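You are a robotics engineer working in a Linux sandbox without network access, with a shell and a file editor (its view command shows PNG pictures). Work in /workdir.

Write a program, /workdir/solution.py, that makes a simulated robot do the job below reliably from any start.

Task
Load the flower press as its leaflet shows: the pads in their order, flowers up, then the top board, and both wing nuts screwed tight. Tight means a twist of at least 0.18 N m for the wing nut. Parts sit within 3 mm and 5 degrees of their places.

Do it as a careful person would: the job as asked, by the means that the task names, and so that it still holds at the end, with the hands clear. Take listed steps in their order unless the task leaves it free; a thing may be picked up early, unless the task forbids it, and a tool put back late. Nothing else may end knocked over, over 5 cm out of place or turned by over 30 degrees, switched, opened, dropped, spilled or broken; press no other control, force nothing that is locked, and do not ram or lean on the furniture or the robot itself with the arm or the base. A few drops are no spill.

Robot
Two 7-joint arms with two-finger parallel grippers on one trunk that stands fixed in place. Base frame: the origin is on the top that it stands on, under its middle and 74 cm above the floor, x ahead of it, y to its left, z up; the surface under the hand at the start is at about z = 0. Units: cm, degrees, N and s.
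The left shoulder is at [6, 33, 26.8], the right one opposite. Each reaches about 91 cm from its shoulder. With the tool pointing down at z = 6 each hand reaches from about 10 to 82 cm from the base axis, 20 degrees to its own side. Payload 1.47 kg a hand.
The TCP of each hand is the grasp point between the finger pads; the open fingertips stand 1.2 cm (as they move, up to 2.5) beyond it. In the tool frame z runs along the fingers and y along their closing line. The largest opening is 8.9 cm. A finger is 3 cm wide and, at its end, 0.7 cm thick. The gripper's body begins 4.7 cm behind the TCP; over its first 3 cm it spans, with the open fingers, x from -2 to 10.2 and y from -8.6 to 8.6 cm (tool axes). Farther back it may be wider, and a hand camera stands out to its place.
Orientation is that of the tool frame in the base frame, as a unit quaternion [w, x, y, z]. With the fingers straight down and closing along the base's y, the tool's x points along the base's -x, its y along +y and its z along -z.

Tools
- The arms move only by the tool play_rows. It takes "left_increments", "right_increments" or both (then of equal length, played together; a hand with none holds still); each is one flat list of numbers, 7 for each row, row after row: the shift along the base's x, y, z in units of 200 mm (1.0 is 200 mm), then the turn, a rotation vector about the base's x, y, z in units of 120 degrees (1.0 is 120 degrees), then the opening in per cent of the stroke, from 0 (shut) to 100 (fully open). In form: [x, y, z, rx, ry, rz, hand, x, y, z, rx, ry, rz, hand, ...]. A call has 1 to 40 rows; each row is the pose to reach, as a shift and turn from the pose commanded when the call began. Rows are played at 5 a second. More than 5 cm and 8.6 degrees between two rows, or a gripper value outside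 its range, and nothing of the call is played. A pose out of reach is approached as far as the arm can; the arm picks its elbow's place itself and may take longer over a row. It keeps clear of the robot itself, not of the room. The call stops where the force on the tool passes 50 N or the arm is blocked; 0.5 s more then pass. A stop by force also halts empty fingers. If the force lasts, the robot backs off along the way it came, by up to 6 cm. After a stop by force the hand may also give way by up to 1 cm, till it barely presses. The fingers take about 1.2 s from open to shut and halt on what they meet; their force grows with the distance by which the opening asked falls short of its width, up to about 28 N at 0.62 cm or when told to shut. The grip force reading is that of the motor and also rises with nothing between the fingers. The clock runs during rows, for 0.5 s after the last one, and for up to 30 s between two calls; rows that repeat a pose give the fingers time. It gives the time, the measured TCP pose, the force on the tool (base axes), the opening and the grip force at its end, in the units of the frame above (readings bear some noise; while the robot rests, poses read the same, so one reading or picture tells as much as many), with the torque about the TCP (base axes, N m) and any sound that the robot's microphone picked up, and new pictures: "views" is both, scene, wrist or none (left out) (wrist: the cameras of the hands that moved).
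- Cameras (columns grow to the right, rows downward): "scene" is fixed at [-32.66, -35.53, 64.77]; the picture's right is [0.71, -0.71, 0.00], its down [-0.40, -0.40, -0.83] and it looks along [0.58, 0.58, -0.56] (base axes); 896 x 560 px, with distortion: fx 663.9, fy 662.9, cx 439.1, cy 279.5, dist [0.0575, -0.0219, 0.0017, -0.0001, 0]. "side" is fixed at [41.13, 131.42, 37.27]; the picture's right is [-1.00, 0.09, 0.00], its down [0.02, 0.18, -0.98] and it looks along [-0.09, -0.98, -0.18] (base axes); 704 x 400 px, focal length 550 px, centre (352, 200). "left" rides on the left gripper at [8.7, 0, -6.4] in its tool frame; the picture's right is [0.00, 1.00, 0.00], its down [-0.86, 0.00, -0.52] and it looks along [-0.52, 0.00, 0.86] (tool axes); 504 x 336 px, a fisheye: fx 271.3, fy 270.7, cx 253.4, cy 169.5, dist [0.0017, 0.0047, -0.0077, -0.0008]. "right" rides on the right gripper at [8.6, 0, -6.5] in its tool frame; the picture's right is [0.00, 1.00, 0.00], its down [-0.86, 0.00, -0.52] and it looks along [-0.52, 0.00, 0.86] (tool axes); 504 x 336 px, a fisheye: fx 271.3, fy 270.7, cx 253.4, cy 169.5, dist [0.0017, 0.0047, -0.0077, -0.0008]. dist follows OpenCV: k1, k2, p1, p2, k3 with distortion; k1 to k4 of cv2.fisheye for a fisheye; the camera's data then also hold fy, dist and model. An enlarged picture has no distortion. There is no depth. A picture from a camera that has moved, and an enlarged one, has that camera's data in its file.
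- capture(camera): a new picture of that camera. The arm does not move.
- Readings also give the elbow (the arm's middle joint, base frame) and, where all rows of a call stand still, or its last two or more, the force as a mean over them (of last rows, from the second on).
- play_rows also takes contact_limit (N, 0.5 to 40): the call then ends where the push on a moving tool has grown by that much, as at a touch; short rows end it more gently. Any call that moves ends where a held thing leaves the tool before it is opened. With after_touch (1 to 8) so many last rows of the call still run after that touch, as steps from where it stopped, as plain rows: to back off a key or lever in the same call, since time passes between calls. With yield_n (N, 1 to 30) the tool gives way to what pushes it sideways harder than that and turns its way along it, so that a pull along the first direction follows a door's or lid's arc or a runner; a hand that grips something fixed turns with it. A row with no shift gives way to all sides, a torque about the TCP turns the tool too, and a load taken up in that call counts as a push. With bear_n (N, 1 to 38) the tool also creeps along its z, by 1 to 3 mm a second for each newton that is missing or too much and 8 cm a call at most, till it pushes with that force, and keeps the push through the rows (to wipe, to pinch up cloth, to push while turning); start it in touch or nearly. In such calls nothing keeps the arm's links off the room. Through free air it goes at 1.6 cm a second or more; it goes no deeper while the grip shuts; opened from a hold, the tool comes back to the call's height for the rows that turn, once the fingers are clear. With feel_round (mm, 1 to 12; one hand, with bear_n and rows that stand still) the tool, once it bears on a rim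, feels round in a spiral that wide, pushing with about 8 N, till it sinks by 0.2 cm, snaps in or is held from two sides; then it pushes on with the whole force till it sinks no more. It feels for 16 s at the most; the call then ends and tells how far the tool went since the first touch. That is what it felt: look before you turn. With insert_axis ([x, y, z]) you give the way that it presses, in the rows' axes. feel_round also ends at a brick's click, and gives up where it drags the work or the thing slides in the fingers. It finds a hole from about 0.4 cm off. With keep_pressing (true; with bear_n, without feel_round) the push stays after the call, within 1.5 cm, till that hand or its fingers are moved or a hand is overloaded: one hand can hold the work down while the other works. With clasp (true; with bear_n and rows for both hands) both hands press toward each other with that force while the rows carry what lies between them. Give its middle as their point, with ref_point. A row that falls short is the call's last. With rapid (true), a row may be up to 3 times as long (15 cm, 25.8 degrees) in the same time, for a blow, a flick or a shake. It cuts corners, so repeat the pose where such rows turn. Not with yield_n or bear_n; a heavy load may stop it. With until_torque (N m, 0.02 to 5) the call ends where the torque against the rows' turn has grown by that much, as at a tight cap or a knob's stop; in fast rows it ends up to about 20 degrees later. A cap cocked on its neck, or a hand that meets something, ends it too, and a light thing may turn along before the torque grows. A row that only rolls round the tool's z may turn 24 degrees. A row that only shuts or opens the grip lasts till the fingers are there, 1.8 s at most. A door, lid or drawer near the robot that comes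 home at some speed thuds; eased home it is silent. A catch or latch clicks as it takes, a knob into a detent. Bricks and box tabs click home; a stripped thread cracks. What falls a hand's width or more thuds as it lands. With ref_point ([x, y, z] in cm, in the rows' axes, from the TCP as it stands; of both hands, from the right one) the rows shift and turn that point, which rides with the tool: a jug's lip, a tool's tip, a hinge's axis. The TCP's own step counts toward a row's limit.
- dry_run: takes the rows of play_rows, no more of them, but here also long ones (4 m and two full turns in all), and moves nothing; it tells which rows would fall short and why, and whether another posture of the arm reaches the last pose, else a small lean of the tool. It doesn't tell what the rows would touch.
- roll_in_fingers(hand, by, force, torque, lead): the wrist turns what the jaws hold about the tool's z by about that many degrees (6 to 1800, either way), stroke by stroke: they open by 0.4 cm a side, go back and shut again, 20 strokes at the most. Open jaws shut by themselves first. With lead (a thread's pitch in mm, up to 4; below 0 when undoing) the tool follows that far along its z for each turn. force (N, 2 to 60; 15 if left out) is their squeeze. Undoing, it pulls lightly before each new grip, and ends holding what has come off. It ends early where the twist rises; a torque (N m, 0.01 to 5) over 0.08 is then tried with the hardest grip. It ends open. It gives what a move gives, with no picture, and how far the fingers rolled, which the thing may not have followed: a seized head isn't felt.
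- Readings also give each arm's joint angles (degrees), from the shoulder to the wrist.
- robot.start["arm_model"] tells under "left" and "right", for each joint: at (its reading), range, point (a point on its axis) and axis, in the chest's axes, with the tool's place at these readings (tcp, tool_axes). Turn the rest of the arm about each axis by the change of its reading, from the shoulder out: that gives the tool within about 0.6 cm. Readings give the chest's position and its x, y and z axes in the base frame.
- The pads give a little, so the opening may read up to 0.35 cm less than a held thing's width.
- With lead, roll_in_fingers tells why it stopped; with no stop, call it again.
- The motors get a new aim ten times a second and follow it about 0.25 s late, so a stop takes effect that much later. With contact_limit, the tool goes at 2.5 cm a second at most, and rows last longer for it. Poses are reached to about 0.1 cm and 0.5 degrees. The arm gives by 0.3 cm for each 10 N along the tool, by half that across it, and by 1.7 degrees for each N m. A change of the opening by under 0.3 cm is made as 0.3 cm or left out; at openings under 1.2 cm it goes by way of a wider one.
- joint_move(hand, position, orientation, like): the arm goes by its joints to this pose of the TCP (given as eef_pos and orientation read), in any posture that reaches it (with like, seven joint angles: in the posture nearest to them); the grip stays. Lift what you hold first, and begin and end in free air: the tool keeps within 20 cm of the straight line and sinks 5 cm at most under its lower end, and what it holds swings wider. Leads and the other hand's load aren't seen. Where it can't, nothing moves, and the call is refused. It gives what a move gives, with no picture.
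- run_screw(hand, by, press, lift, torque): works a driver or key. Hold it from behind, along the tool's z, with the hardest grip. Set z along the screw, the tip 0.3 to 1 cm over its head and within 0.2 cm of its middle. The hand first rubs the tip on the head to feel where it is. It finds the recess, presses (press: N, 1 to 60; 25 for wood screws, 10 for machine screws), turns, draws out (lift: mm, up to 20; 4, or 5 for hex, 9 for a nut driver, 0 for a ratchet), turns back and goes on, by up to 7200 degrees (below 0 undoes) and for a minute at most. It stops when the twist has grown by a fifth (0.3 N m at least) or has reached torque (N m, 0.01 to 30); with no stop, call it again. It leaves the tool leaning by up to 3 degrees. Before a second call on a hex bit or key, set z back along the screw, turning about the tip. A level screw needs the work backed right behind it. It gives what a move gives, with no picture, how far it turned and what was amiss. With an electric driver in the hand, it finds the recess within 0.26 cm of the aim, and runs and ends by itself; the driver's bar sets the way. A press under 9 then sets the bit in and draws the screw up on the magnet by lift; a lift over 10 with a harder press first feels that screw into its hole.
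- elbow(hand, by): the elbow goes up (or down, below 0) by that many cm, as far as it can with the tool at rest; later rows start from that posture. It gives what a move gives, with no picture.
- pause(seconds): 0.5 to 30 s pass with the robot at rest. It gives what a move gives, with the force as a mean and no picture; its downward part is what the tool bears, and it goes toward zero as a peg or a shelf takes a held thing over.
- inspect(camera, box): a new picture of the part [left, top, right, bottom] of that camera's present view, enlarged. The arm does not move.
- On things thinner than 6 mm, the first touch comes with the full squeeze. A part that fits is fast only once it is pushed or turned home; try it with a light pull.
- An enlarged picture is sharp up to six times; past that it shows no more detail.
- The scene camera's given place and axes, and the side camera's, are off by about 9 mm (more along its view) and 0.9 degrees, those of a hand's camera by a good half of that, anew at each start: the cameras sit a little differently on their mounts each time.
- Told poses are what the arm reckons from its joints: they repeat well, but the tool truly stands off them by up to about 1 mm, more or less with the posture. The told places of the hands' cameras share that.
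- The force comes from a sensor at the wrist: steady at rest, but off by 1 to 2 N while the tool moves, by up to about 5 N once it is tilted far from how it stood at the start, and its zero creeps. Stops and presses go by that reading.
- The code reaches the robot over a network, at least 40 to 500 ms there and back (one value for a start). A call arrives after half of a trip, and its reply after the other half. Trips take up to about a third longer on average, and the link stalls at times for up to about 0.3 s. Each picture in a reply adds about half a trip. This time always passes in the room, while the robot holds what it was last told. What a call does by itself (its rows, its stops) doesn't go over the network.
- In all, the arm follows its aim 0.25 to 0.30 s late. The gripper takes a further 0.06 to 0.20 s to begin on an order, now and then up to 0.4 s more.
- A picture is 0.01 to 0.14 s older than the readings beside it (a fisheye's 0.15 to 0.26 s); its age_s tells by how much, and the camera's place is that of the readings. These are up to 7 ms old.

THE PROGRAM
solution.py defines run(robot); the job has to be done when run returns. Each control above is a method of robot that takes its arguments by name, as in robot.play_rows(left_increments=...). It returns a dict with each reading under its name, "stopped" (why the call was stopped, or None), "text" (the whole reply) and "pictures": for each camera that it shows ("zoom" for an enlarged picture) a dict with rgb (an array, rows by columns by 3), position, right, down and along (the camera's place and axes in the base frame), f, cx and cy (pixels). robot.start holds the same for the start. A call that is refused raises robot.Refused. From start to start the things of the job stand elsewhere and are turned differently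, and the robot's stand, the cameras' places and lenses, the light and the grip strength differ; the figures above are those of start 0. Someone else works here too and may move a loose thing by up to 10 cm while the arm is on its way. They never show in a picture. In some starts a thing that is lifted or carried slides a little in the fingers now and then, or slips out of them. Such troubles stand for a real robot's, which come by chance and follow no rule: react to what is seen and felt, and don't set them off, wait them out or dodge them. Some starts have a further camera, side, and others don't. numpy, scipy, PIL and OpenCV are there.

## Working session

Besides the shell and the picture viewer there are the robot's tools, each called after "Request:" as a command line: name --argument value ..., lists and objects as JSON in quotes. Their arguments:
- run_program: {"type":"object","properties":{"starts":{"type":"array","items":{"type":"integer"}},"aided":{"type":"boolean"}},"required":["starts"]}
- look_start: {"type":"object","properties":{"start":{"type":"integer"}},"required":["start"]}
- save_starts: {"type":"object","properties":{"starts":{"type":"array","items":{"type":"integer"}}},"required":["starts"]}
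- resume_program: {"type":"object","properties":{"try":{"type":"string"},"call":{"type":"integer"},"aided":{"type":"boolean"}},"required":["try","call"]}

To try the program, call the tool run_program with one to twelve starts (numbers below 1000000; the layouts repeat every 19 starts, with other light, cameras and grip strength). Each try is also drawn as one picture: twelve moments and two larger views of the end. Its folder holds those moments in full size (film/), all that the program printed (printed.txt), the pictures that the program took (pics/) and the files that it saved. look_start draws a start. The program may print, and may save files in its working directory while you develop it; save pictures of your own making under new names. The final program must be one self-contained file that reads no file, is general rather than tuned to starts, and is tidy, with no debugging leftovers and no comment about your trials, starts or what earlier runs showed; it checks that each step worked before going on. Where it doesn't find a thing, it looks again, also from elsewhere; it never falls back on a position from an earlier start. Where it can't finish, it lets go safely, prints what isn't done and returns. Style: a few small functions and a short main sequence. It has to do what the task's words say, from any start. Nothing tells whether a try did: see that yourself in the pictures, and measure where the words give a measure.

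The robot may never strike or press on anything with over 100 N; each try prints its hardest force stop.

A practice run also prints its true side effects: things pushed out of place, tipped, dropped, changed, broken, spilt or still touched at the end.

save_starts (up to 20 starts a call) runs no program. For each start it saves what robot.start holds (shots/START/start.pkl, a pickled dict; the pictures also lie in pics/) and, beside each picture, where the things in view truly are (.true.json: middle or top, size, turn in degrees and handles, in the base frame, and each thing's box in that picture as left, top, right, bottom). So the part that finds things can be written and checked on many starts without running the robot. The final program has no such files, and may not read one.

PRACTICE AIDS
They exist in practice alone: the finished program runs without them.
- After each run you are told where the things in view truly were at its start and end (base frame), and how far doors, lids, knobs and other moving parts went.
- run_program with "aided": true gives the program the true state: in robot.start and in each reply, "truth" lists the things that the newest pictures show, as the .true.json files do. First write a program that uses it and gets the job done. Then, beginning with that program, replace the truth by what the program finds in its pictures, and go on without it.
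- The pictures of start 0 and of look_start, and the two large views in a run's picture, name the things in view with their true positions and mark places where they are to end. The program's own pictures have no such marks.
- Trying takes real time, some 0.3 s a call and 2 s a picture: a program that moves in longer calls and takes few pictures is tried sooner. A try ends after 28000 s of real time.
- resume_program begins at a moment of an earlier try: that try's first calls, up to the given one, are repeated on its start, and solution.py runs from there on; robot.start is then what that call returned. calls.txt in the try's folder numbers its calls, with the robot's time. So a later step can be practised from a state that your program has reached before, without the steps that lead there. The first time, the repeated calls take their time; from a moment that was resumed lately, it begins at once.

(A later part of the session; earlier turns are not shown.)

```bash
cd /workdir/dev; cat p5_job.py
```

```text
# ---------------------------------------------------------------- the bench

TOUR = np.array([[26, 44, 0, 25], [24, 18, 0, 25], [24, -12, 0, 25], [28, 0, -90, 20], [27, 20, -160, 15]])
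WORKPLACE = np.array([30, 4])
SLIDE = 2.4  # room for a thing to sink in the fingers without catching on the craft board's edge
MEETING = {side: shift(37, 0, 23) @ facing(yaw, 90) @ turn(z=-90) @ shift(PASSING_OFFSET, 0, 0.5 - finger_reach(WIDTH))
           for side, yaw in (("left", -90), ("right", 90))}
Hold = namedtuple("Hold", "arm home height")


class Bench:
    """Keeps track of what lies where, and moves it about."""

    def __init__(self, robot):
        self.left = Arm(robot, "left", [60, 0, -110, 80, 0, 100, 0])
        self.right = Arm(robot, "right", [0, -5, 0, 80, 0, 95, 0])
        self.right.model["range"][1, 0] = -24  # keeps this elbow from swinging back toward the wall
        self.right_shoulder = np.r_[self.right.foot + [0, 8], robot.start["chest position"][2]]
        self.layers, self.press, self.slabs, self.nuts = [BASE], None, {}, []
        self.ground, self.known, self.calibrated = None, False, False
        self.held, self.dropped, self.missed = None, None, []
        self.random, self.surveys = np.random.default_rng(0), 0

    def parts(self, without=None):
        return [part for part in (self.press, *self.slabs.values(), *self.nuts) if part not in (None, without)]

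    def other(self, arm):
        return self.right if arm is self.left else self.left

    def bolt(self, end, z=BOLT_TIP):
        return self.press.pose @ shift(end * HOLE, 0, z)

    def far_edge(self):
        return FLOOR[self.ground > 0, 0].max()

    def column_distances(self, points):
        return norm(points[..., None, :2] - [self.left.foot, self.right.foot, (0, 0)], axis=-1)

    def press_stands_level(self):
        return self.press.spread is FLAT and np.ptp(lookup(self.ground, self.press.points)) == 0

    def covers_press(self, slab):
        return self.press and lookup(height_chart([self.press]), slab.middle) > 0

    def obstacles(self, without=None):
        return widen(np.maximum(self.ground, height_chart(self.parts(without))), 0.2)

    def allows(self, arm, T, grasp, heights):
        """Whether the hand fits at this pose, clear of the parts, the leaflet and the robot's columns."""
        points = carry(T, hand_points(grasp))
        floor = np.maximum(lookup(heights, points) - 0.05, 1.4 * (points[:, 0] - self.far_edge() - 0.5))
        gaps = np.c_[points[:, 2] - floor, self.column_distances(points) - [8, 8, 6.5],
                     norm(points - self.right_shoulder, axis=1) - 10]
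        return gaps.min() > 0 and T[2, 2] < -0.4 and abs(T[2, 1]) < 0.75 and arm.reaches(T)

    # ---- looking

    def look_at(self, point, zoom=False):
        """A view of the point from above, or from as near above it as the left hand gets."""
        arm, heights = self.left, self.obstacles()
        arm.rise()
        poses = [pose(point) @ facing(heading(arm.aim[:, 0]) + swing, lean) @ shift(2 + lean / 12, 0, -12 - lean / 7)
                 for lean, swing in product((0, 30, 55), (0, 45, -45, 90, -90, 135, -135, 180))]
        if zoom:
            around = point + np.c_[circle(1.2), np.zeros(24)]
            poses.sort(key=lambda T: (self.press.entry((T @ arm.camera.told)[:3, 3], around) < 1).sum() // 4)
        for T in poses:
            if self.allows(arm, T, SLAB_GRASPS[0], heights + 4):
                arm.travel(T)
                return arm.look(point if zoom else None)
        raise Setback("there is no place to look from")

    def survey(self):
        """Looks the whole bench over, from other places each time."""
        self.right.rest()
        self.left.rise()
        views = []
        for x, y, yaw, lean in TOUR + self.random.uniform(-1, 1, TOUR.shape) * [2, 4, 30, 5] * min(self.surveys, 1):
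            if self.left.posture(shift(x, y, 26) @ facing(yaw, lean)) is not None:
                self.left.travel(shift(x, y, 26) @ facing(yaw, lean))
                views.append(self.left.look())
        self.surveys += 1
        if not self.calibrated:
            self.left.mount[:] = 0
            self.calibrated = calibrate(views, self.left.mount, find_ground(views)) > 0.6
            need(self.calibrated, "the views do not agree")
        self.ground = find_ground(views)
        self.slabs = find_slabs(views, {1.6, stack_height(self.layers)}, self.far_edge() + 3)
        for due in ORDER[len(self.layers) - 1:][:1]:
            if self.dropped is not None and (due not in self.slabs or self.covers_press(self.slabs[due])):
                self.find_dropped(views, due)
        self.find_press(views, self.layers)
        self.find_nuts(views)
        self.known = True

    def find_dropped(self, views, name):
        """Looks from two sides for a slab near where the hand last let go."""
        spot = np.r_[self.dropped[:2, 3] + self.random.uniform(-3, 3, 2), 10]
        views += [self.look_at(spot + side * self.dropped[:3, 1] * [1, 1, 0]) for side in (-6, 6)]
        others = [part for part in (self.press, *self.slabs.values()) if part.name not in (name, *self.layers)]
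        slab = find_tumbled(views, name, spot, np.maximum(self.ground, height_chart(others)), others)
        need(slab, f"the {name} is not in sight")
        self.slabs[name] = slab

    def appraise_press(self, views, layers, T):
        """How well the views show a press with these layers near this pose: (share, part)."""
        kind, loose = KINDS[layers[-1]], list(self.slabs.values())
        if kind.petal == kind.face and self.press and T[:, 0] @ self.press.pose[:, 0] < 0:
            T = T @ turn(z=180)
        press = Part("press", stack_shape(layers), T)
        share = settle(press, views, self.ground, loose)
        face = press.pose @ shift(z=stack_height(layers))
        _, name, top = identify(views, face, loose)
        tallies = name == layers[-1] and (kind.petal == kind.face or norm(offset(top, face)) < 90)
        return share * (tallies and -0.25 < press.points[:, 2].min() < 2), press

    def find_press(self, views, layers):
        """Finds the press with these layers, where it was or under a slab like its topmost."""
        starts = [self.press.pose] if self.press else []
        if layers[-1] in self.slabs:
            starts.append(self.slabs[layers[-1]].pose @ shift(z=-stack_height(layers[:-1])))
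        self.slabs = {name: slab for name, slab in self.slabs.items() if name not in layers}
        for share, press in (self.appraise_press(views, layers, T) for T in starts if T[2, 3] > -0.4):
            if share > 0.5:
                self.layers, self.press = layers, press
                return
        hidden = layers == self.layers and any(map(self.covers_press, self.slabs.values()))
        need(hidden, "the press is not to be seen as it should be")

    def check_press(self, *added):
        self.find_press([self.look_at(self.press.pose[:3, 3] + [0, 0, 5])], [*self.layers, *added])

    def find_nuts(self, views):
        self.nuts = []
        beyond = FLOOR[..., 0] > self.far_edge() + 2
        levels = np.where(beyond | (widen(height_chart(self.parts()), 0.6) > 0), np.nan, 0.6)
        spots = list(find_nut_spots(views, self.parts(), levels)[:6])
        if self.layers == list(KINDS):
            top = height_chart([self.press])
            spots[:0] = [self.bolt(end)[:3, 3] for end in (-1, 1)]
            spots += list(find_nut_spots(views, self.parts(), np.where(top > 0, top, np.nan))[:2])
        for spot in spots:
            if len(self.nuts) < 2 and all(norm(spot - nut.middle) > 2 for nut in self.nuts):
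                with suppress(Setback):
                    nut = find_nut(self.look_at(spot, zoom=True), spot, self.ground, self.parts())
                    self.nuts += [nut] if nut and all(norm(nut.middle - other.middle) > 1 for other in self.nuts) else []

    def look_again(self, part):
        """Measures the part anew from where the left hand is; it has to lie as it did."""
        before = part.points
        if part.shape is NUT:
            view = self.left.look(part.middle)
            share = locate(part, view, turned_about(part.pose), 0.8, self.parts(part))
            rest_on(part, view, lookup(self.ground, part.points))
        else:
            share = settle(part, [self.left.look()], self.ground, self.parts(part))
        need(share > 0.45 and abs(part.points - before).max() < 1.2, f"the {part.name} is not where it was")

    # ---- moving

    def places(self, part, yaws=range(0, 360, 30)):
        """Level poses for the part, those with room about them and near the workplace first."""
        free = (height_chart(self.parts(part)) == 0) & (self.column_distances(FLOOR) > [22, 14, 14]).all(-1)
        room = cv2.distanceTransform(np.uint8(free), cv2.DIST_L2, 5) * CELL
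        sizes = part.shape.edges[:, 0, :2].max(0) + [1, 1 if part is self.press else 2.4]
        patch = grid(*(np.linspace(-size, size, 9) for size in sizes), [0])
        farthest, nearest, leftmost = (34, 23, 16) if part is self.press else (self.far_edge() - 9.5, 17, 36)
        options = []
        for x, y, yaw in product(np.arange(farthest, nearest, -2), range(-24, leftmost), yaws):
            points = carry(shift(x, y) @ turn(z=yaw), patch)
            under, clearance = lookup(self.ground, points), lookup(room, points).min()
            footing = under if part is self.press else under[2:-2, 2:-2]
            if footing.min() == under.max() and clearance > 0.6:
                effort = norm(WORKPLACE - [x, y]) / 8 + abs(wrap(yaw - heading(part.pose[:, 0]))) / 300
                drawback = effort + abs(np.sin(np.radians(yaw))) + 5 * np.ptp(under)
                merit = min(clearance, 6) - drawback + self.random.uniform(0, 0.3)
                options.append((merit, shift(x, y, under.max()) @ turn(z=yaw)))
        return [T for _, T in ranked(options)]

    def plan(self, part, grasps, goals, arms):
        """The first arm, grasp and goal that suit both where the part lies and the goal, or None."""
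        heights = self.obstacles(part)
        for arm in arms:
            usable = [grasp for grasp in grasps if self.allows(arm, part.pose @ grasp.pose, grasp, heights)
                      and all(differ(part.pose @ grasp.pose, T) for T in self.missed)]
            for goal, grasp in product(goals, usable):
                if self.allows(arm, shift(z=0.6) @ goal @ grasp.pose, grasp, heights):
                    return arm, grasp, goal
        return None

    def approach(self, arm, part, grasp):
        """Brings the hand to just short of the grasp, with a last look on the way."""
        self.other(arm).rest()
        arm.rise()
        arm.grip(grasp.opening)
        arm.travel(raised(part.pose @ grasp.pose @ shift(z=-3), max(HIGH, part.points[:, 2].max() + 6)))
        if arm is self.left:
            self.look_again(part)
        need(arm.feel(part.pose @ grasp.pose @ shift(z=-3)), f"the hand met something over the {part.name}")

    def pick(self, arm, part, grasp, upending=False):
        """Takes the part and lifts it so high that it clears everything else."""
        self.missed.append(part.pose @ grasp.pose)
        self.approach(arm, part, grasp)
        T = part.pose @ grasp.pose
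        need(arm.feel(T), f"the hand met something over the {part.name}")
        need(arm.close_on(grasp.width), f"the fingers missed the {part.name}")
        self.missed.pop()
        below = [other for other in self.parts(part) if not (part is self.press and self.bolt_under(other))]
        top = max([MAT_HEIGHT + SLIDE, *(other.points[:, 2].max() for other in below)])
        hanging = norm(part.points - T[:3, 3], axis=1).max() if upending else T[2, 3] - part.points[:, 2].min()
        sag = 0 if part is self.press else 0.3 * norm(part.middle[:2] - T[:2, 3])
        self.held = Hold(arm, T, max(top + 1.3 + hanging + sag, T[2, 3] + 1.5))
        arm.rise(self.held.height)
        need(arm.holds(grasp.width), f"the {part.name} slipped from the fingers")

    def put(self, T):
        """Carries what is held over everything else and sets it down, with the tool at about this pose."""
        arm, _, height = self.held
        arm.rise(height)
        arm.travel(raised(shift(z=1.5) @ T, height))
        arm.feel(shift(z=-1) @ T)
        self.release(arm)

    def release(self, arm, by=1.8):
        if self.held:
            self.dropped, self.held = self.held.arm.tool, None
        arm.grip(arm.gap + by)
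        arm.rise(np.clip(arm.aim[2, 3] + 3, HIGH, HIGH + 4))

    def relocate(self, part, grasps, goals):
        """Carries the part to the first goal that a hand can take it to; failing that, frees it for the next go."""
        plan, self.known = self.plan(part, grasps, goals, (self.left, self.right)), False
        if plan is None:
            self.missed.clear()
            return self.push(part) if part.shape is NUT else self.drag(part)
        arm, grasp, goal = plan
        self.pick(arm, part, grasp, upending=abs(tilt(goal) - tilt(part.pose)) > 20)
        self.missed.append(self.held.home)
        if arm.aim[0, 3] < WORKPLACE[0] - 4:
            arm.move(shift(WORKPLACE[0] - arm.aim[0, 3]) @ arm.aim)
        self.put(goal @ grasp.pose)
        part.pose = goal

    def ways_out(self, part, room):
        """The best few shifts that would take the part to where it has this much room about it."""
        bounds = (FLOOR[..., 0] > self.far_edge() + 1) | (FLOOR[..., 1] > FLOOR[self.ground > 0, 1].max())
        heights = np.where(bounds | (self.column_distances(FLOOR) < 8).any(-1), HIGH, self.obstacles(part))
        crowd, options = widen(heights, room), []
        for way in np.c_[np.r_[circle(2 * room), circle(4 * room)], np.zeros(48)]:
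            path = part.points + np.linspace(0.2, 1, 9)[:, None, None] * way
            blocked, crowded = (lookup(chart, path) > path[..., 2] + 0.3 for chart in (heights, crowd))
            remote = norm((part.middle + way)[:2] - WORKPLACE)
            options.append((-10 * blocked.mean() - crowded[-1].mean() - remote / 100, way))
        return [way for _, way in ranked(options)[:10]]

    def reach_for(self, part, sweeps):
        """Brings shut fingers over the first sweep (fingertips' pose, way) that is clear all along."""
        heights = self.obstacles(part)
        for arm, (tips, way) in product((self.left, self.right), sweeps):
            T = tips @ shift(z=-finger_reach(0))
            touch = Grasp(inv(part.pose) @ T, 0, 0)
            if all(self.allows(arm, pose(share * way) @ T, touch, heights) for share in np.linspace(0, 1, 12)):
                self.approach(arm, part, touch)
                return arm, part.pose @ touch.pose, way
        raise Setback(f"no hand gets at the {part.name}")

    def drag(self, slab):
        """Draws a slab that the fingers do not fit around toward the open, by a light press on its top."""
        top = shift(*slab.middle[:2], lookup(height_chart([slab]), slab.middle))
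        arm, T, way = self.reach_for(slab, [(top @ facing(yaw, lean), way) for way, lean, yaw in
                                            product(self.ways_out(slab, 2), (0, 25), range(0, 360, 45))])
        need(not arm.feel(shift(z=-1) @ T), f"the fingers missed the {slab.name}")
        arm.glide(np.r_[way, 0, 0, 0], norm(way) / 0.4, bear_n=3, insert_axis=[0, 0, -1])
        arm.aim = arm.tool
        self.release(arm)

    def push(self, nut):
        """Pushes a nut that the fingers do not fit around toward the open, with the back of a finger."""
        levels, sweeps = widen(self.ground, 2) + 0.25, []
        for way, aside, lean, yaw in product(self.ways_out(nut, 4), (0, 1), (0, 25), (90, -90)):
            x, y, _ = spot = nut.middle - 3.3 * way / norm(way)
            tips = shift(x, y, lookup(levels, spot) + lean / 40) @ turn(z=heading(way) + yaw) @ shift(aside)
            sweeps.append((tips @ facing(0, lean), way))
        arm, T, way = self.reach_for(nut, sweeps)
        need(arm.feel(T), "the hand met something beside the wing nut")
        arm.feel(pose(way) @ T)
        self.release(arm)

    def set_aside(self, part, grasps):
        """Puts a part that is awkward to take in the open, as upright as the hand can turn it."""
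        T = turn(z=-heading(part.pose[:, 0])) @ pose(axes=part.pose[:3, :3])
        axes = [np.cross(T[:3, 2], [0, 0, 1]) + [1e-9, 0, 0]] if tilt(T) < 160 else [T[:3, 1], -T[:3, 1]]
        places = [place for yaw in (90, 270, 0, 180, 45, 135, 225, 315) for place in self.places(part, [yaw])[:3]]
        left_overs = (0, 12, 24, 33, 90, 180) if part.shape is NUT else (0, 55, 70, 180)
        goals = [place @ grounded(part.shape, turn(*axis / norm(axis) * max(0, tilt(T) - left_over)) @ T, 0)
                 for left_over, place, axis in product(left_overs, places, axes)]
        self.relocate(part, sorted(grasps, key=lambda grasp: (part.pose @ grasp.pose)[2, 2].round(1)), goals)

    def turn_over(self, slab):
        """Passes a slab that lies face down to the other hand, which lays it down face up; tells if there was room."""
        plan, self.known = self.plan(slab, PASSING_GRASPS, [slab.pose], (self.left, self.right)), False
        if plan is None:
            return False
        giver, grasp, _ = plan
        taker, heights = self.other(giver), self.obstacles(slab)
        goals = (place @ SLAB_GRASPS[0].pose @ shift(PASSING_OFFSET) for place in self.places(slab))
        goal = next((T for T in goals if self.allows(taker, T, grasp, heights)), None)
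        if goal is None:
            return False
        self.pick(giver, slab, grasp, upending=True)
        giver.travel(MEETING[giver.side])
        taker.grip(OPEN)
        taker.travel(MEETING[taker.side] @ shift(z=-5))
        if taker.feel(MEETING[taker.side]) and taker.close_on(WIDTH):
            self.held = Hold(taker, goal, self.held.height)
        spare = self.other(self.held.arm)
        spare.grip(OPEN)
        spare.move(spare.aim @ shift(z=-8))
        spare.rest()
        self.put(self.held.home)
        return True

    def bolt_under(self, nut):
        """The end of the press (-1 or 1) whose bolt the nut sits on, else 0."""
        x, y, z = (inv(self.press.pose) @ nut.pose)[:3, 3]
        return int(np.sign(x)) if norm([abs(x) - HOLE, y]) < 0.8 and 5.5 < z < 8.4 and tilt(nut.pose) < 20 else 0

    def let_go(self):
        """Puts back what is still held, opens both hands and lifts them."""
        self.known = False
        if self.held and self.held.arm.gap > self.held.arm.opening + WING / 2:
            arm, home, _ = self.held
            try:
                self.put(home)
            except Setback:
                with suppress(Setback):
                    arm.feel(shift(z=home[2, 3] - arm.aim[2, 3]) @ arm.aim)
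        for arm in (self.left, self.right):
            with suppress(Setback):
                self.release(arm, by=3)


# ---------------------------------------------------------------- the steps; each tells whether it is done

TIGHT, SEATED, NUT_DROP, TRIES = 0.3, 0.08, 0.75, 16
NUT_PROBES = [shift(0.14 * x, 0.14 * y) for x, y in
              ((0, 0), (1, 0), (-1, 0), (0, 1), (0, -1), (2, 0), (-2, 0), (1, 1), (-1, -1), (1, -1), (-1, 1))]
SLAB_PROBES = [shift(0.15 * x, 0.15 * y) @ turn(z=yaw) for x, y, yaw in
               ((0, 0, 0), (0, 1, 0), (0, -1, 0), (0, 0, 1), (0, 0, -1), (1, 0, 0), (-1, 0, 0))]


def set_out_base(bench):
    """Brings the base to a level place where the left hand can work over it."""
    press = bench.press
    in_reach = press.pose[0, 3] > 22 and norm(press.points[:, :2] - bench.left.foot, axis=1).min() > 22
    if in_reach and bench.press_stands_level():
        press.pose = press.pose @ turn(z=180 * (press.pose[0, 0] < 0))
        return True
    bench.relocate(press, BOLT_GRASPS, bench.places(press)[:80])
    return False


def lower_onto(arm, seats, drop, step):
    """Lowers the tool to each pose in turn, till what it holds sinks in instead of catching on a bolt's tip."""
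    for T in seats:
        arm.move(shift(z=drop + 0.5) @ T)
        arm.feel(shift(z=-0.4) @ T, step)
        if arm.tool[2, 3] < T[2, 3] + min(drop / 2, 0.6):
            return True
    return False


def thread_slab(bench, slab, grip):
    """Measures the held slab beside the press and lowers it over the bolts; tells whether it went down."""
    arm, press, height = bench.left, bench.press, stack_height(bench.layers)
    arm.rise((press.pose @ shift(z=BOLT_TIP + 1.3) @ grip)[2, 3])
    sides = [press.pose @ shift(0, y, BOLT_TIP + 1.3) @ grip for y in (-8.5, 8.5)]
    arm.travel(min(sides, key=lambda T: apart(T, arm.tool) + 100 * (arm.posture(T) is None)))
    view = arm.look()
    slab.pose, slab.spread = arm.tool @ inv(grip), HELD
    need(arm.holds(WIDTH) and refit(slab, [view]) > 0.5, f"the {slab.name} is not in the fingers as it was")
    need(refit(press, [view], [slab]) > 0.45, "the press is not where it was")
    grip[:] = inv(slab.pose) @ arm.tool
    slab.pose = press.pose @ shift(z=height)
    arm.move(press.pose @ shift(z=BOLT_TIP + 1.3) @ grip)
    return lower_onto(arm, [slab.pose @ probe @ grip for probe in SLAB_PROBES], BOLT_TIP - height, 0.4)


def load(bench, name):
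    if name not in bench.layers:
        need(name in bench.slabs, f"the {name} is not in sight")
        slab, seat = bench.slabs[name], bench.press.pose @ shift(z=stack_height(bench.layers))
        plan = bench.plan(slab, SLAB_GRASPS, [seat], [bench.left])
        if plan is None:
            if not bench.turn_over(slab):
                bench.set_aside(slab, SLAB_GRASPS + FACE_DOWN_GRASPS + EDGE_GRASPS)
            return False
        arm, grasp, _ = plan
        bench.pick(arm, slab, grasp)
        grip = grasp.pose.copy()
        need(any(thread_slab(bench, slab, grip) for _ in range(2)), f"the {name} does not go over the bolts")
        bench.release(arm)
        del bench.slabs[name]
        bench.check_press(name)
    return True


def thread_nut(bench, nut, grasp, seat):
    """Measures the held nut over its bolt and lowers it, probing about where it catches on the tip."""
    arm, bolt = bench.left, Part("bolt", BOLT, shift(z=NUT_DROP) @ seat, FLAT)
    arm.travel(shift(z=2) @ bolt.pose @ grasp.pose)
    view = arm.look(bolt.pose[:3, 3] + [0, 0, 1])
    nut.pose = arm.tool @ inv(grasp.pose)
    level = nut.points[:, 2].min()
    need(locate(nut, view, turned_about(nut.pose), 0.8) > 0.5, "the wing nut is not in the fingers as it was")
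    need(locate(bolt, view, [bolt.pose], 1, [nut]) > 0.5, "the bolt is not where it was")
    rest_on(nut, view, [level], 0.25)
    grip, nut.pose = inv(nut.pose) @ arm.tool, shift(*bolt.pose[:2, 3] - seat[:2, 3]) @ seat
    return lower_onto(arm, [nut.pose @ probe @ grip for probe in NUT_PROBES], NUT_DROP, 0.2)


def grip_nut(bench, end, height):
    """Closes the left hand on the nut of this bolt, with the fingertips this far above the top board."""
    arm, tip = bench.left, bench.bolt(end)[:3, 3]
    arm.rise()
    arm.grip(CLEAR_OF_WINGS)
    arm.travel(pose(tip + [0, 0, 9]) @ facing(90))
    nut = find_nut(arm.look(tip), tip, bench.ground, [bench.press])
    need(nut and bench.bolt_under(nut) == end, "no wing nut sits on the bolt")
    level = bench.bolt(end, stack_height(KINDS))[2, 3] + height + finger_reach(BOSS)
    T = shift(*nut.pose[:2, 3], level) @ facing((heading(nut.pose[:, 0]) + 90) % 180 - 90)
    arm.travel(shift(z=4) @ T)
    need(arm.feel(T), "the hand met something over the wing nut")
    need(arm.close_on(BOSS), "the fingers missed the wing nut")
    return T[:3, 3]


def stroke(arm, station, torque, pace, sink):
    """Turns the gripped nut on, by half a turn at most; tells whether the twist reached the torque."""
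    swing = heading(arm.aim[:, 0]) + 90
    if swing < 10:
        arm.grip(CLEAR_OF_WINGS)
        arm.glide(np.r_[station - arm.aim[:3, 3], 0, 0, 180], 8)
        arm.grip(0)
        swing = heading(arm.aim[:, 0]) + 90
    need(arm.holds(BOSS), "the fingers lost the wing nut")
    arm.glide(np.array([0, 0, -sink * swing / 180, 0, 0, -swing]), swing / pace,
              until_torque=max(0.03, float(torque - arm.moment[2])))
    return bool(arm.stopped)


def start_nut(bench, end):
    """Puts a wing nut on this bolt and turns it till a light pull shows that the thread holds."""
    arm = bench.left
    if end not in map(bench.bolt_under, bench.nuts):
        loose = [nut for nut in bench.nuts if not bench.bolt_under(nut)]
        need(loose, "a wing nut is not in sight")
        nut = min(loose, key=lambda nut: tilt(nut.pose))
        seats = [pose(bench.bolt(end, BOLT_TIP - NUT_DROP)[:3, 3]) @ turn(z=yaw) for yaw in (90, -90)]
        plan = bench.plan(nut, NUT_GRASPS[:2], seats, [arm])
        if plan is None:
            bench.set_aside(nut, TIP_GRASPS if lies_on_side(nut) else NUT_GRASPS + TURNING_GRASPS)
            return False
        _, grasp, seat = plan
        bench.pick(arm, nut, grasp)
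        need(thread_nut(bench, nut, grasp, seat), "the wing nut does not go over the bolt")
        bench.release(arm)
    station = grip_nut(bench, end, 0.7)
    any(stroke(arm, station, SEATED, 22.5, 0.15) for _ in range(8))
    arm.move(shift(z=0.6) @ arm.aim)
    pull = -arm.force[2]
    arm.move(shift(z=-0.5) @ arm.aim)
    bench.release(arm, by=3)
    pull += arm.force[2]
    bench.check_press()
    return pull > 0.6


def fence_at(T, end):
    """Where the right hand straddles this end of a press in the pose T."""
    return T @ shift(end * HOLE, 0, stack_height(KINDS)) @ facing(90 - 90 * end, -15)


def workable(bench, T, end):
    """Whether, with the press in the pose T, the left hand gets at this end and the right hand at the other."""
    hands = (bench.left, T @ shift(end * HOLE, 0, 9.2) @ facing(-heading(T[:, 0]))), (bench.right, fence_at(T, -end))
    untried = all(differ(T, failed) for failed in bench.missed)
    return untried and abs(T[1, 0]) < 0.35 and all(bench.allows(*hand, NUT_GRASPS[0], bench.ground) for hand in hands)


def straddle(bench, end):
    """Sets the right hand astride this end of the press, which then cannot turn."""
    arm, fence = bench.right, fence_at(bench.press.pose, end)
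    arm.grip(8)
    arm.travel(shift(z=8) @ fence)
    need(arm.feel(fence), "the right hand met something over the press")
    arm.grip(WIDTH + 0.5)


def tighten(bench, end):
    """Turns this nut tight. One arm reaches over the other, so the nearer hand comes first and leaves last."""
    left, right, press = bench.left, bench.right, bench.press
    if not (bench.press_stands_level() and workable(bench, press.pose, end)):
        places = [T for T in bench.places(press, (0, 180))
                  if all(workable(bench, T @ turn(z=slack), either) for slack, either in product((-8, 0, 8), (-1, 1)))]
        bench.relocate(press, PRESS_GRASPS, places[:20])
        return False
    bench.missed.append(press.pose)
    if end > 0:
        left.rest()
        straddle(bench, -end)
    resists = partial(stroke, left, grip_nut(bench, end, 0.3), TIGHT, 4.5, 0.06)
    if end < 0:
        straddle(bench, -end)
    tight = any(resists() and resists() for _ in range(20))
    for arm in (left, right)[::end]:
        bench.release(arm, by=3)
        arm.rest()
    bench.missed.pop()
    bench.check_press()
    return tight


def attempt(bench, step):
    """Repeats a step till it is done, and looks the bench over after each setback."""
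    for _ in range(TRIES):
        try:
            if not bench.known:
                bench.survey()
            if step(bench):
                return True
        except Setback as trouble:
            print("Setback:", trouble)
            bench.let_go()
    return False


def run(robot):
    bench = Bench(robot)
    steps = [("set out the base", set_out_base),
             *((f"load the {name}", partial(load, name=name)) for name in ORDER),
             ("start the first wing nut", partial(start_nut, end=-1)),
             ("start the second wing nut", partial(start_nut, end=1)),
             ("tighten the first wing nut", partial(tighten, end=-1)),
             ("tighten the second wing nut", partial(tighten, end=1))]
    while steps and attempt(bench, steps[0][1]):
        steps.pop(0)
    bench.let_go()
    print("Not done: " + ", ".join(label for label, _ in steps) if steps else "The press is loaded and tight.")
```

```bash
cd /workdir/dev; cat p1_geo.py p4_arm.py
```

```text
"""Loads a flower press: four pads in the leaflet's order, the top board, then both wing nuts.

The left hand does the work. The right hand fetches what lies too near the left arm, helps to turn a slab
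over, and holds the press while a nut is tightened. Units are cm, degrees and N; poses are 4 x 4 matrices.
"""
from collections import namedtuple
from contextlib import suppress
from functools import partial
from itertools import product
from operator import itemgetter

import cv2
import numpy as np
from numpy.linalg import inv, norm
from scipy.ndimage import median_filter
from scipy.spatial.transform import Rotation

LENGTH, WIDTH, HOLE, BOLT_TIP, MAT_HEIGHT = 18.0, 5.6, 7.4, 8.0, 0.8
WHITE, WOOD = (222, 220, 214), (192, 156, 96)
Kind = namedtuple("Kind", "thickness body face petal")
KINDS = {
    "press base": Kind(1.6, WOOD, WOOD, WOOD),
    "buttercup pad": Kind(0.9, (213, 195, 48), WHITE, (216, 191, 35)),
    "cornflower pad": Kind(0.9, (77, 117, 192), WHITE, (72, 105, 200)),
    "dog rose pad": Kind(0.9, (211, 116, 162), WHITE, (219, 143, 172)),
    "plain pad": Kind(0.9, WHITE, WHITE, WHITE),
    "top board": Kind(1.2, WOOD, WOOD, (178, 42, 34)),
}
BASE, *ORDER = KINDS
LOOSE, LYING, FLAT, HELD = np.array([[2, 2, 1, 10, 10, 10], [2, 2, 0.5, 2, 2, 10],
                                     [2, 2, 0.003, 0.02, 0.02, 10], [2, 0.5, 1, 1.5, 10, 1.5]])


class Setback(Exception):
    """A step did not work out."""


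def need(condition, trouble):
    if not condition:
        raise Setback(trouble)


# ---------------------------------------------------------------- geometry

def pose(position=(0, 0, 0), axes=np.eye(3)):
    T = np.eye(4)
    T[:3, :3], T[:3, 3] = axes, position
    return T


def shift(x=0, y=0, z=0):
    return pose((x, y, z))


def turn(x=0, y=0, z=0):
    return pose(axes=Rotation.from_rotvec([x, y, z], degrees=True).as_matrix())


def facing(yaw, lean=0):
    """The tool pointing down, with its camera toward the yaw and raised by the lean."""
    return turn(z=yaw) @ turn(x=180) @ turn(y=lean)


def raised(T, z):
    return shift(z=max(0, z - T[2, 3])) @ T


def twist(T):
    return np.r_[T[:3, 3], Rotation.from_matrix(T[:3, :3]).as_rotvec(degrees=True)]


def carry(T, points):
    return np.asarray(points) @ T[:3, :3].T + T[:3, 3]


def apart(A, B):
    return norm(A[:3, 3] - B[:3, 3])


def offset(A, B):
    """The shift and the turn that lead from pose A to pose B, in the base's axes."""
    return np.r_[B[:3, 3] - A[:3, 3], twist(B @ inv(A))[3:]]


def differ(A, B):
    return apart(A, B) > 1.2 or norm(offset(A, B)[3:]) > 4


def heading(vector):
    return np.degrees(np.arctan2(vector[1], vector[0]))


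def tilt(T):
    return np.degrees(np.arccos(np.clip(T[2, 2], -1, 1)))


def wrap(angle):
    return (angle + 180) % 360 - 180


def grid(*axes):
    return np.stack(np.meshgrid(*axes, indexing="ij"), -1).astype(float)


def rectangle(length, width):
    return np.array([[1, 1], [-1, 1], [-1, -1], [1, -1]]) * [length / 2, width / 2]


def circle(radius, x=0, corners=24):
    angles = np.linspace(0, 2 * np.pi, corners, endpoint=False)
    return np.c_[x + radius * np.cos(angles), radius * np.sin(angles)]


class Shape:
    """Convex solids, with sample points on their edges and on the lines drawn on them."""

    def __init__(self, spacing):
        self.spacing, self.solids, self.edges = spacing, [], np.zeros((0, 5, 3))

    def edge(self, a, b, face, other, sharp=True, T=np.eye(4)):
        count = max(1, round(norm(b - a) / self.spacing))
        points = carry(T, a + np.outer((np.arange(count) + 0.5) / count, b - a))
        vectors = np.array([(b - a) / norm(b - a), face, other]) @ T[:3, :3].T
        self.edges = np.r_[self.edges, [[point, *vectors, [sharp] * 3] for point in points]]

    def marking(self, outline, z, up=1):
        corners = np.c_[outline, np.full(len(outline), z)]
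        for a, b in zip(corners, np.roll(corners, -1, 0)):
            self.edge(a, b, (0, 0, up), (0, 0, up))
        return self

    def prism(self, outline, low, high, T=np.eye(4), rims=True):
        up = np.array([0, 0, 1.0])
        corners = np.c_[outline, np.zeros(len(outline))]
        sides = np.cross(np.roll(corners, -1, 0) - corners, up)
        sides /= norm(sides, axis=1, keepdims=True)
        for a, b, side, last in zip(corners, np.roll(corners, -1, 0), sides, np.roll(sides, 1, 0)):
            self.edge(a + low * up, a + high * up, side, last, side @ last < 0.1, T)
            for z, face in ((low, -up), (high, up)) if rims else ():
                self.edge(a + z * up, b + z * up, side, face, True, T)
        normals = np.r_[sides, [up, -up]]
        self.solids.append(np.c_[normals, np.r_[-(sides * corners).sum(1), -high, low]] @ inv(T))
        return self

    def entry(self, eye, points):
        """At what share of the way from the eye to each point the shape begins, else 1; in the shape's frame."""
        first = np.ones(len(points))
        for planes in self.solids:
            rate = (points - eye) @ planes[:, :3].T
            at = -(planes[:, :3] @ eye + planes[:, 3] + 0.02) / np.where(rate == 0, 1e-9, rate)
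            enter, leave = np.where(rate < 0, at, 0).max(1), np.where(rate >= 0, at, 1).min(1)
            first = np.minimum(first, np.where(enter < leave, enter, 1))
        return first

    def outline(self, T, eye):
        """The points and directions of the edges that show from the eye, in the shape's frame."""
        eye = carry(inv(T), eye)
        points, directions, face, other, sharp = self.edges.transpose(1, 0, 2)
        slants = ((eye - points) * [face, other]).sum(2) / norm(eye - points, axis=1)
        shown = np.where(sharp[:, 0], slants.max(0) > 0.25, slants.prod(0) < 0)
        shown[shown] = self.entry(eye, points[shown]) == 1
        return points[shown], directions[shown]


def stack_height(layers):
    return sum(KINDS[name].thickness for name in layers)


def stack_shape(layers):
    """Slabs on top of each other. Origin in the middle of the underside, x toward the flowers' heads."""
    top = stack_height(layers)
    shape = Shape(0.6).prism(rectangle(LENGTH, WIDTH), 0, top)
    if KINDS[layers[-1]].body != KINDS[layers[-1]].face:
        shape.marking(rectangle(12.0, 5.0), top)
    for x in (-HOLE, HOLE):
        if layers[0] == BASE:
            shape.prism(circle(0.4, x), top, BOLT_TIP - 0.3, rims=False).marking(circle(0.3, x, 12), BOLT_TIP)
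        else:
            shape.marking(circle(0.5, x, 12), top).marking(circle(0.5, x, 12), 0, -1)
    return shape


def nut_shape():
    """Origin in the middle of the underside, x along the wings."""
    shape = Shape(0.2).prism(circle(0.88), 0, 1.08).marking(circle(0.44), 1.08).marking(circle(0.44), 0, -1)
    wing = np.array([[0.73, 0.29], [1.36, 0.64], [1.9, 1.48], [1.75, 2.07], [1.51, 2.16], [1.12, 2.11], [0.68, 1.08]])
    for side in (0, 180):
        shape.prism(wing, -0.175, 0.175, turn(z=side) @ turn(x=90))
    return shape


def finger_reach(gap):
    """How far the fingertips stand beyond the TCP."""
    return np.sqrt(30.25 - (gap / 2 - 0.87) ** 2) - 2.99


def finger_shape(gap):
    shape = Shape(9)
    for side in (-1, 1):
        for thickness, end in ((1.0, finger_reach(gap) + 0.1), (2.6, finger_reach(gap) - 2.4)):
            shape.prism(rectangle(3.3, thickness) + [0, side * (gap + thickness - 0.1) / 2], -6, end, rims=False)
    return shape


def grounded(shape, T, z):
    """The pose T, raised or lowered till the shape's lowest point is at z."""
    return shift(z=z - carry(T, shape.edges[:, 0])[:, 2].min()) @ T


class Part:
    """A shape at a pose; the spread says how far a fit may take it from there."""

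    def __init__(self, name, shape, T, spread=LOOSE):
        self.name, self.shape, self.pose, self.spread = name, shape, T, spread

    @property
    def points(self):
        return carry(self.pose, self.shape.edges[:, 0])

    @property
    def middle(self):
        return self.points.mean(0)

    def entry(self, eye, points):
        return self.shape.entry(carry(inv(self.pose), eye), carry(inv(self.pose), points))



# ---------------------------------------------------------------- the arms

OPEN, HIGH, TOUCH = 8.88, 14, 6
ROW_UNITS = np.array([20, 20, 20, 120, 120, 120, OPEN / 100])


class Arm:
    """One arm, its gripper and its camera. The aim is the pose last commanded, the tool the pose measured."""

    def __init__(self, robot, side, resting):
        self.robot, self.side, self.resting = robot, side, np.array(resting, float)
        self.model = {key: np.array(value) for key, value in robot.start["arm_model"][side].items()}
        self.foot = self.model["point"][0, :2]
        self.read(robot.start)
        self.aim, self.opening, self.mount = self.tool, OPEN, np.zeros(6)
        self.camera = View(robot.start["pictures"][side], self.tool, self.gap, self.mount)

    def read(self, reply):
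        position, orientation, self.force, self.moment, self.gap, self.joints = (
            np.array(reply[f"{self.side}_{key}"])
            for key in ("eef_pos", "orientation", "wrist_force", "moment", "finger_gap", "joint angles"))
        self.tool = pose(position, Rotation.from_quat(np.roll(orientation, -1)).as_matrix())
        self.stopped = reply["stopped"] or ""

    def call(self, name, **arguments):
        try:
            return getattr(self.robot, name)(**arguments)
        except self.robot.Refused as refusal:
            raise Setback(f"{name} was refused: {refusal}") from None

    def forward(self, joints):
        """The tool's pose at these joint angles, and how each joint moves it."""
        T, axes, points = pose(self.robot.start["chest position"]), [], []
        for axis, point, angle in zip(self.model["axis"], self.model["point"], joints - self.model["at"]):
            axes.append(T[:3, :3] @ axis)
            points.append(carry(T, point))
            T = T @ pose(point) @ turn(*axis * angle) @ pose(-point)
        T = T @ pose(self.model["tcp"], self.model["tool_axes"].T)
        return T, np.c_[np.radians(np.cross(axes, T[:3, 3] - points)), axes].T

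    def posture(self, T):
        """Joint angles that reach the pose with the elbow up, or None."""
        sense, bearing = np.sign(self.model["axis"][0, 2]), heading(T[:2, 3] - self.foot)
        joints = np.array([sense * bearing, 0, 0, 125, 0, 55, sense * wrap(bearing - 90 - heading(T[:, 1]))])
        weights = np.array([1, 1, 1, 0.2, 0.2, 0.2])
        for _ in range(30):
            now, rates = self.forward(joints)
            error, rates = offset(now, T) * weights, rates * weights[:, None] * [1, 1, 0, 1, 1, 1, 1]
            if norm(error) < 0.05:
                joints[6] = wrap(joints[6])
                low, high = self.model["range"].T
                return joints if ((joints > low + 9) & (joints < high - 9)).all() else None
            step = np.linalg.solve(rates.T @ rates + 2e-4 * np.eye(7), rates.T @ error)
            joints = joints + step * min(1, 25 / abs(step).max())
        return None

    def reaches(self, T):
        """Whether the arm can come straight down to the pose; with a nearly straight wrist it would lurch."""
        low, high = self.posture(T), self.posture(raised(T, HIGH))
        return low is not None and high is not None and min(abs(low[5]), high[5] * np.sign(low[5])) > 16

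    def travel(self, T, joints=None):
        """Goes through free air by the joints; in pieces where the tool would swing wide or sag, or finds no way."""
        joints = self.posture(T) if joints is None else joints
        need(joints is not None, "a pose is out of reach")
        swung, straight = self.forward((self.joints + joints) / 2)[0], (self.tool[:3, 3] + T[:3, 3]) / 2
        halfway, stray = pose(straight, swung[:3, :3]), swung[:3, 3] - straight
        divisible = apart(self.tool, T) > 12 and self.posture(halfway) is not None
        if (divisible and (norm(stray) > 4 or stray[2] < -0.7)) or not self.swing(T, joints):
            need(divisible, f"the {self.side} arm finds no way")
            self.travel(halfway)
            self.travel(T, joints)

    def swing(self, T, joints):
        """One move by the joints; tells whether the robot took it on."""
        orientation = np.roll(Rotation.from_matrix(T[:3, :3]).as_quat(), 1)
        if norm(offset(self.aim, T)) > 0.01:
            try:
                self.read(self.call("joint_move", hand=self.side, position=T[:3, 3].tolist(),
                                    orientation=orientation.tolist(), like=joints.tolist()))
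            except Setback:
                return False
            self.aim = self.tool if self.stopped else T
            need(not self.stopped and apart(self.tool, T) < 1, f"the {self.side} arm fell short: {self.stopped}")
        return True

    def glide(self, way, count, **limits):
        """Shifts and turns the tool evenly over so many rows, or till one of the limits stops it."""
        count = int(np.clip(np.ceil(count), 1, 40))
        rows = np.c_[np.outer(np.arange(1, count + 1) / count, way), np.full(count, self.opening)] / ROW_UNITS
        self.read(self.call("play_rows", **{f"{self.side}_increments": rows.ravel().tolist()}, **limits))
        if "row's line" in self.stopped:
            way = way * (offset(self.aim, self.tool) @ way) / (way @ way)
        elif self.stopped:
            way = offset(self.aim, self.tool)
        self.aim = pose(self.aim[:3, 3] + way[:3], turn(*way[3:])[:3, :3] @ self.aim[:3, :3])
        need(not self.stopped or "asked" in self.stopped, self.stopped)

    def move(self, T):
        way = offset(self.aim, T)
        self.glide(way, max(norm(way[:3]) / 2.5, norm(way[3:]) / 6))

    def feel(self, T, step=0.5):
        """Moves slowly toward the pose and stops at a touch; tells whether it got there freely."""
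        way, force = offset(self.aim, T), self.force
        self.glide(way, max(norm(way[:3]) / step, norm(way[3:]) / 6), contact_limit=TOUCH)
        return apart(self.tool, T) < 0.4 and norm(self.force - force) < TOUCH / 2

    def rise(self, z=HIGH):
        if self.aim[2, 3] < z - 0.1:
            self.move(raised(self.aim, z))

    def grip(self, opening):
        self.opening = min(opening, OPEN)
        self.glide(np.zeros(6), 1)

    def close_on(self, width):
        self.grip(width - 1 if width > 3 else 0)
        return self.holds(width)

    def holds(self, width):
        return abs(self.gap - width) < min(0.4, 0.6 * width)

    def rest(self):
        self.rise()
        self.travel(self.forward(self.resting)[0], self.resting)

    def look(self, point=None):
        """A picture of the hand's camera; given a point, an enlarged one of what is around it."""
        self.read(self.call("pause", seconds=0.5))
        if point is None:
            picture = self.call("capture", camera=self.side)["pictures"][self.side]
        else:
            self.camera.tool = self.tool
            centre, half = self.camera.project(point), 3.4 * self.camera.lens["f"] / norm(point - self.camera.eye)
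            box = np.clip([centre - half, centre + half], 0, self.camera.image.shape[1::-1])
            picture = self.call("inspect", camera=self.side, box=box.astype(int).ravel().tolist())["pictures"]["zoom"]
        return View(picture, self.tool, self.gap, self.mount)


# ---------------------------------------------------------------- ways to take hold

Grasp = namedtuple("Grasp", "pose width opening")
BOSS, WING, WING_TIPS, CLEAR_OF_WINGS, PASSING_OFFSET = 1.8, 0.36, 3.9, 4.8, 2.3


def grasp_at(point, yaw, lean, width, depth, slack=1.4):
    """Fingers that close across the yaw and reach this deep past a point of the part."""
    return Grasp(pose(point) @ facing(yaw, lean) @ shift(z=depth - finger_reach(width)), width, max(width, BOSS) + slack)


def hand_points(grasp):
    """Points of the hand that could meet something as it comes down and closes."""
    across, side = np.linspace(-1.5, 1.5, 5), np.array([-0.5, 0.5])
    tips = [grid(across, side * (gap + thickness), [finger_reach(gap)])
            for gap, thickness in product((grasp.width, grasp.opening), (0.3, 1.4))]
    knuckles = grid(across, side * (grasp.opening + 4.4), [finger_reach(grasp.opening) - 2.4])
    body = grid([-2, -1, 0, 1, 2], np.linspace(-8.6, 8.6, 19), [-4.7])
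    camera = grid(np.linspace(2.2, 10.2, 9), [-2.4, -1.2, 0, 1.2, 2.4], [-4.7])
    wrist = [np.c_[circle(5.3), np.full(24, z)] for z in (-13, -21, -29)]
    return np.concatenate([points.reshape(-1, 3) for points in (*tips, knuckles, body, camera, *wrist)])


SLAB_GRASPS = [grasp_at((x, 0, 0.6), yaw, lean, WIDTH, depth - abs(lean) / 50, slack)
               for slack, places in ((1.4, (0, 2, -2, 4, -4)), (0.6, (0, 2, -2, 4, -4)), (1.4, (6.5, -6.5)))
               for lean, depth, x, yaw in product((0, 20, -20), (0.48, 0.2), places, (0, 180))]
FACE_DOWN_GRASPS = [grasp._replace(pose=shift(z=0.9) @ turn(x=180) @ grasp.pose) for grasp in SLAB_GRASPS]
PASSING_GRASPS = [grasp._replace(pose=grasp.pose @ shift(PASSING_OFFSET)) for grasp in FACE_DOWN_GRASPS[:2]]
EDGE_GRASPS = [grasp._replace(pose=shift(z=0.5) @ turn(x=side) @ turn(z=yaw) @ grasp.pose)
               for grasp in (grasp_at((0, 0, WIDTH / 2), 0, lean, 0.95, 1.5) for lean in (0, 20, -20, 40, -40, 55))
               for side, yaw in product((90, -90), (0, 180))]
BOLT_GRASPS = [grasp_at((x, 0, 5.5), yaw, lean, 0.8, 2.5, slack=2.5)
               for lean in (0, 15, -15, 30, -30) for x in (-HOLE, HOLE) for yaw in (90, -90)]
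PRESS_GRASPS = [grasp_at((x, 0, 5.3), yaw, 0, WIDTH + 0.15, 2.1, slack=2.2) for x in (0, 2, -2) for yaw in (0, 180)]
NUT_GRASPS = [grasp_at((0, 0, z), yaw, lean, width, depth) for lean in (0, 15, -15, 30, -30)
              for z, width, depth in ((0.6, BOSS, 0.4 - abs(lean) / 70), (1.7, WING, 0.25 - abs(lean) / 50))
              for yaw in (0, 180)]
TURNING_GRASPS = [grasp_at((0, 0, z), yaw + way, lean, width, depth)
                  for z, yaw, width in ((0.6, 0, BOSS), (1.55, 90, WING_TIPS)) for depth in (0.5, 0.3, 0.1)
                  for lean in range(-180, 180, 10) for way in (0, 180)]
TIP_GRASPS = [grasp_at((0, 0, 1.55), yaw, lean, WING_TIPS - 0.2, 0.76) for yaw, lean in product((90, -90), repeat=2)]
```

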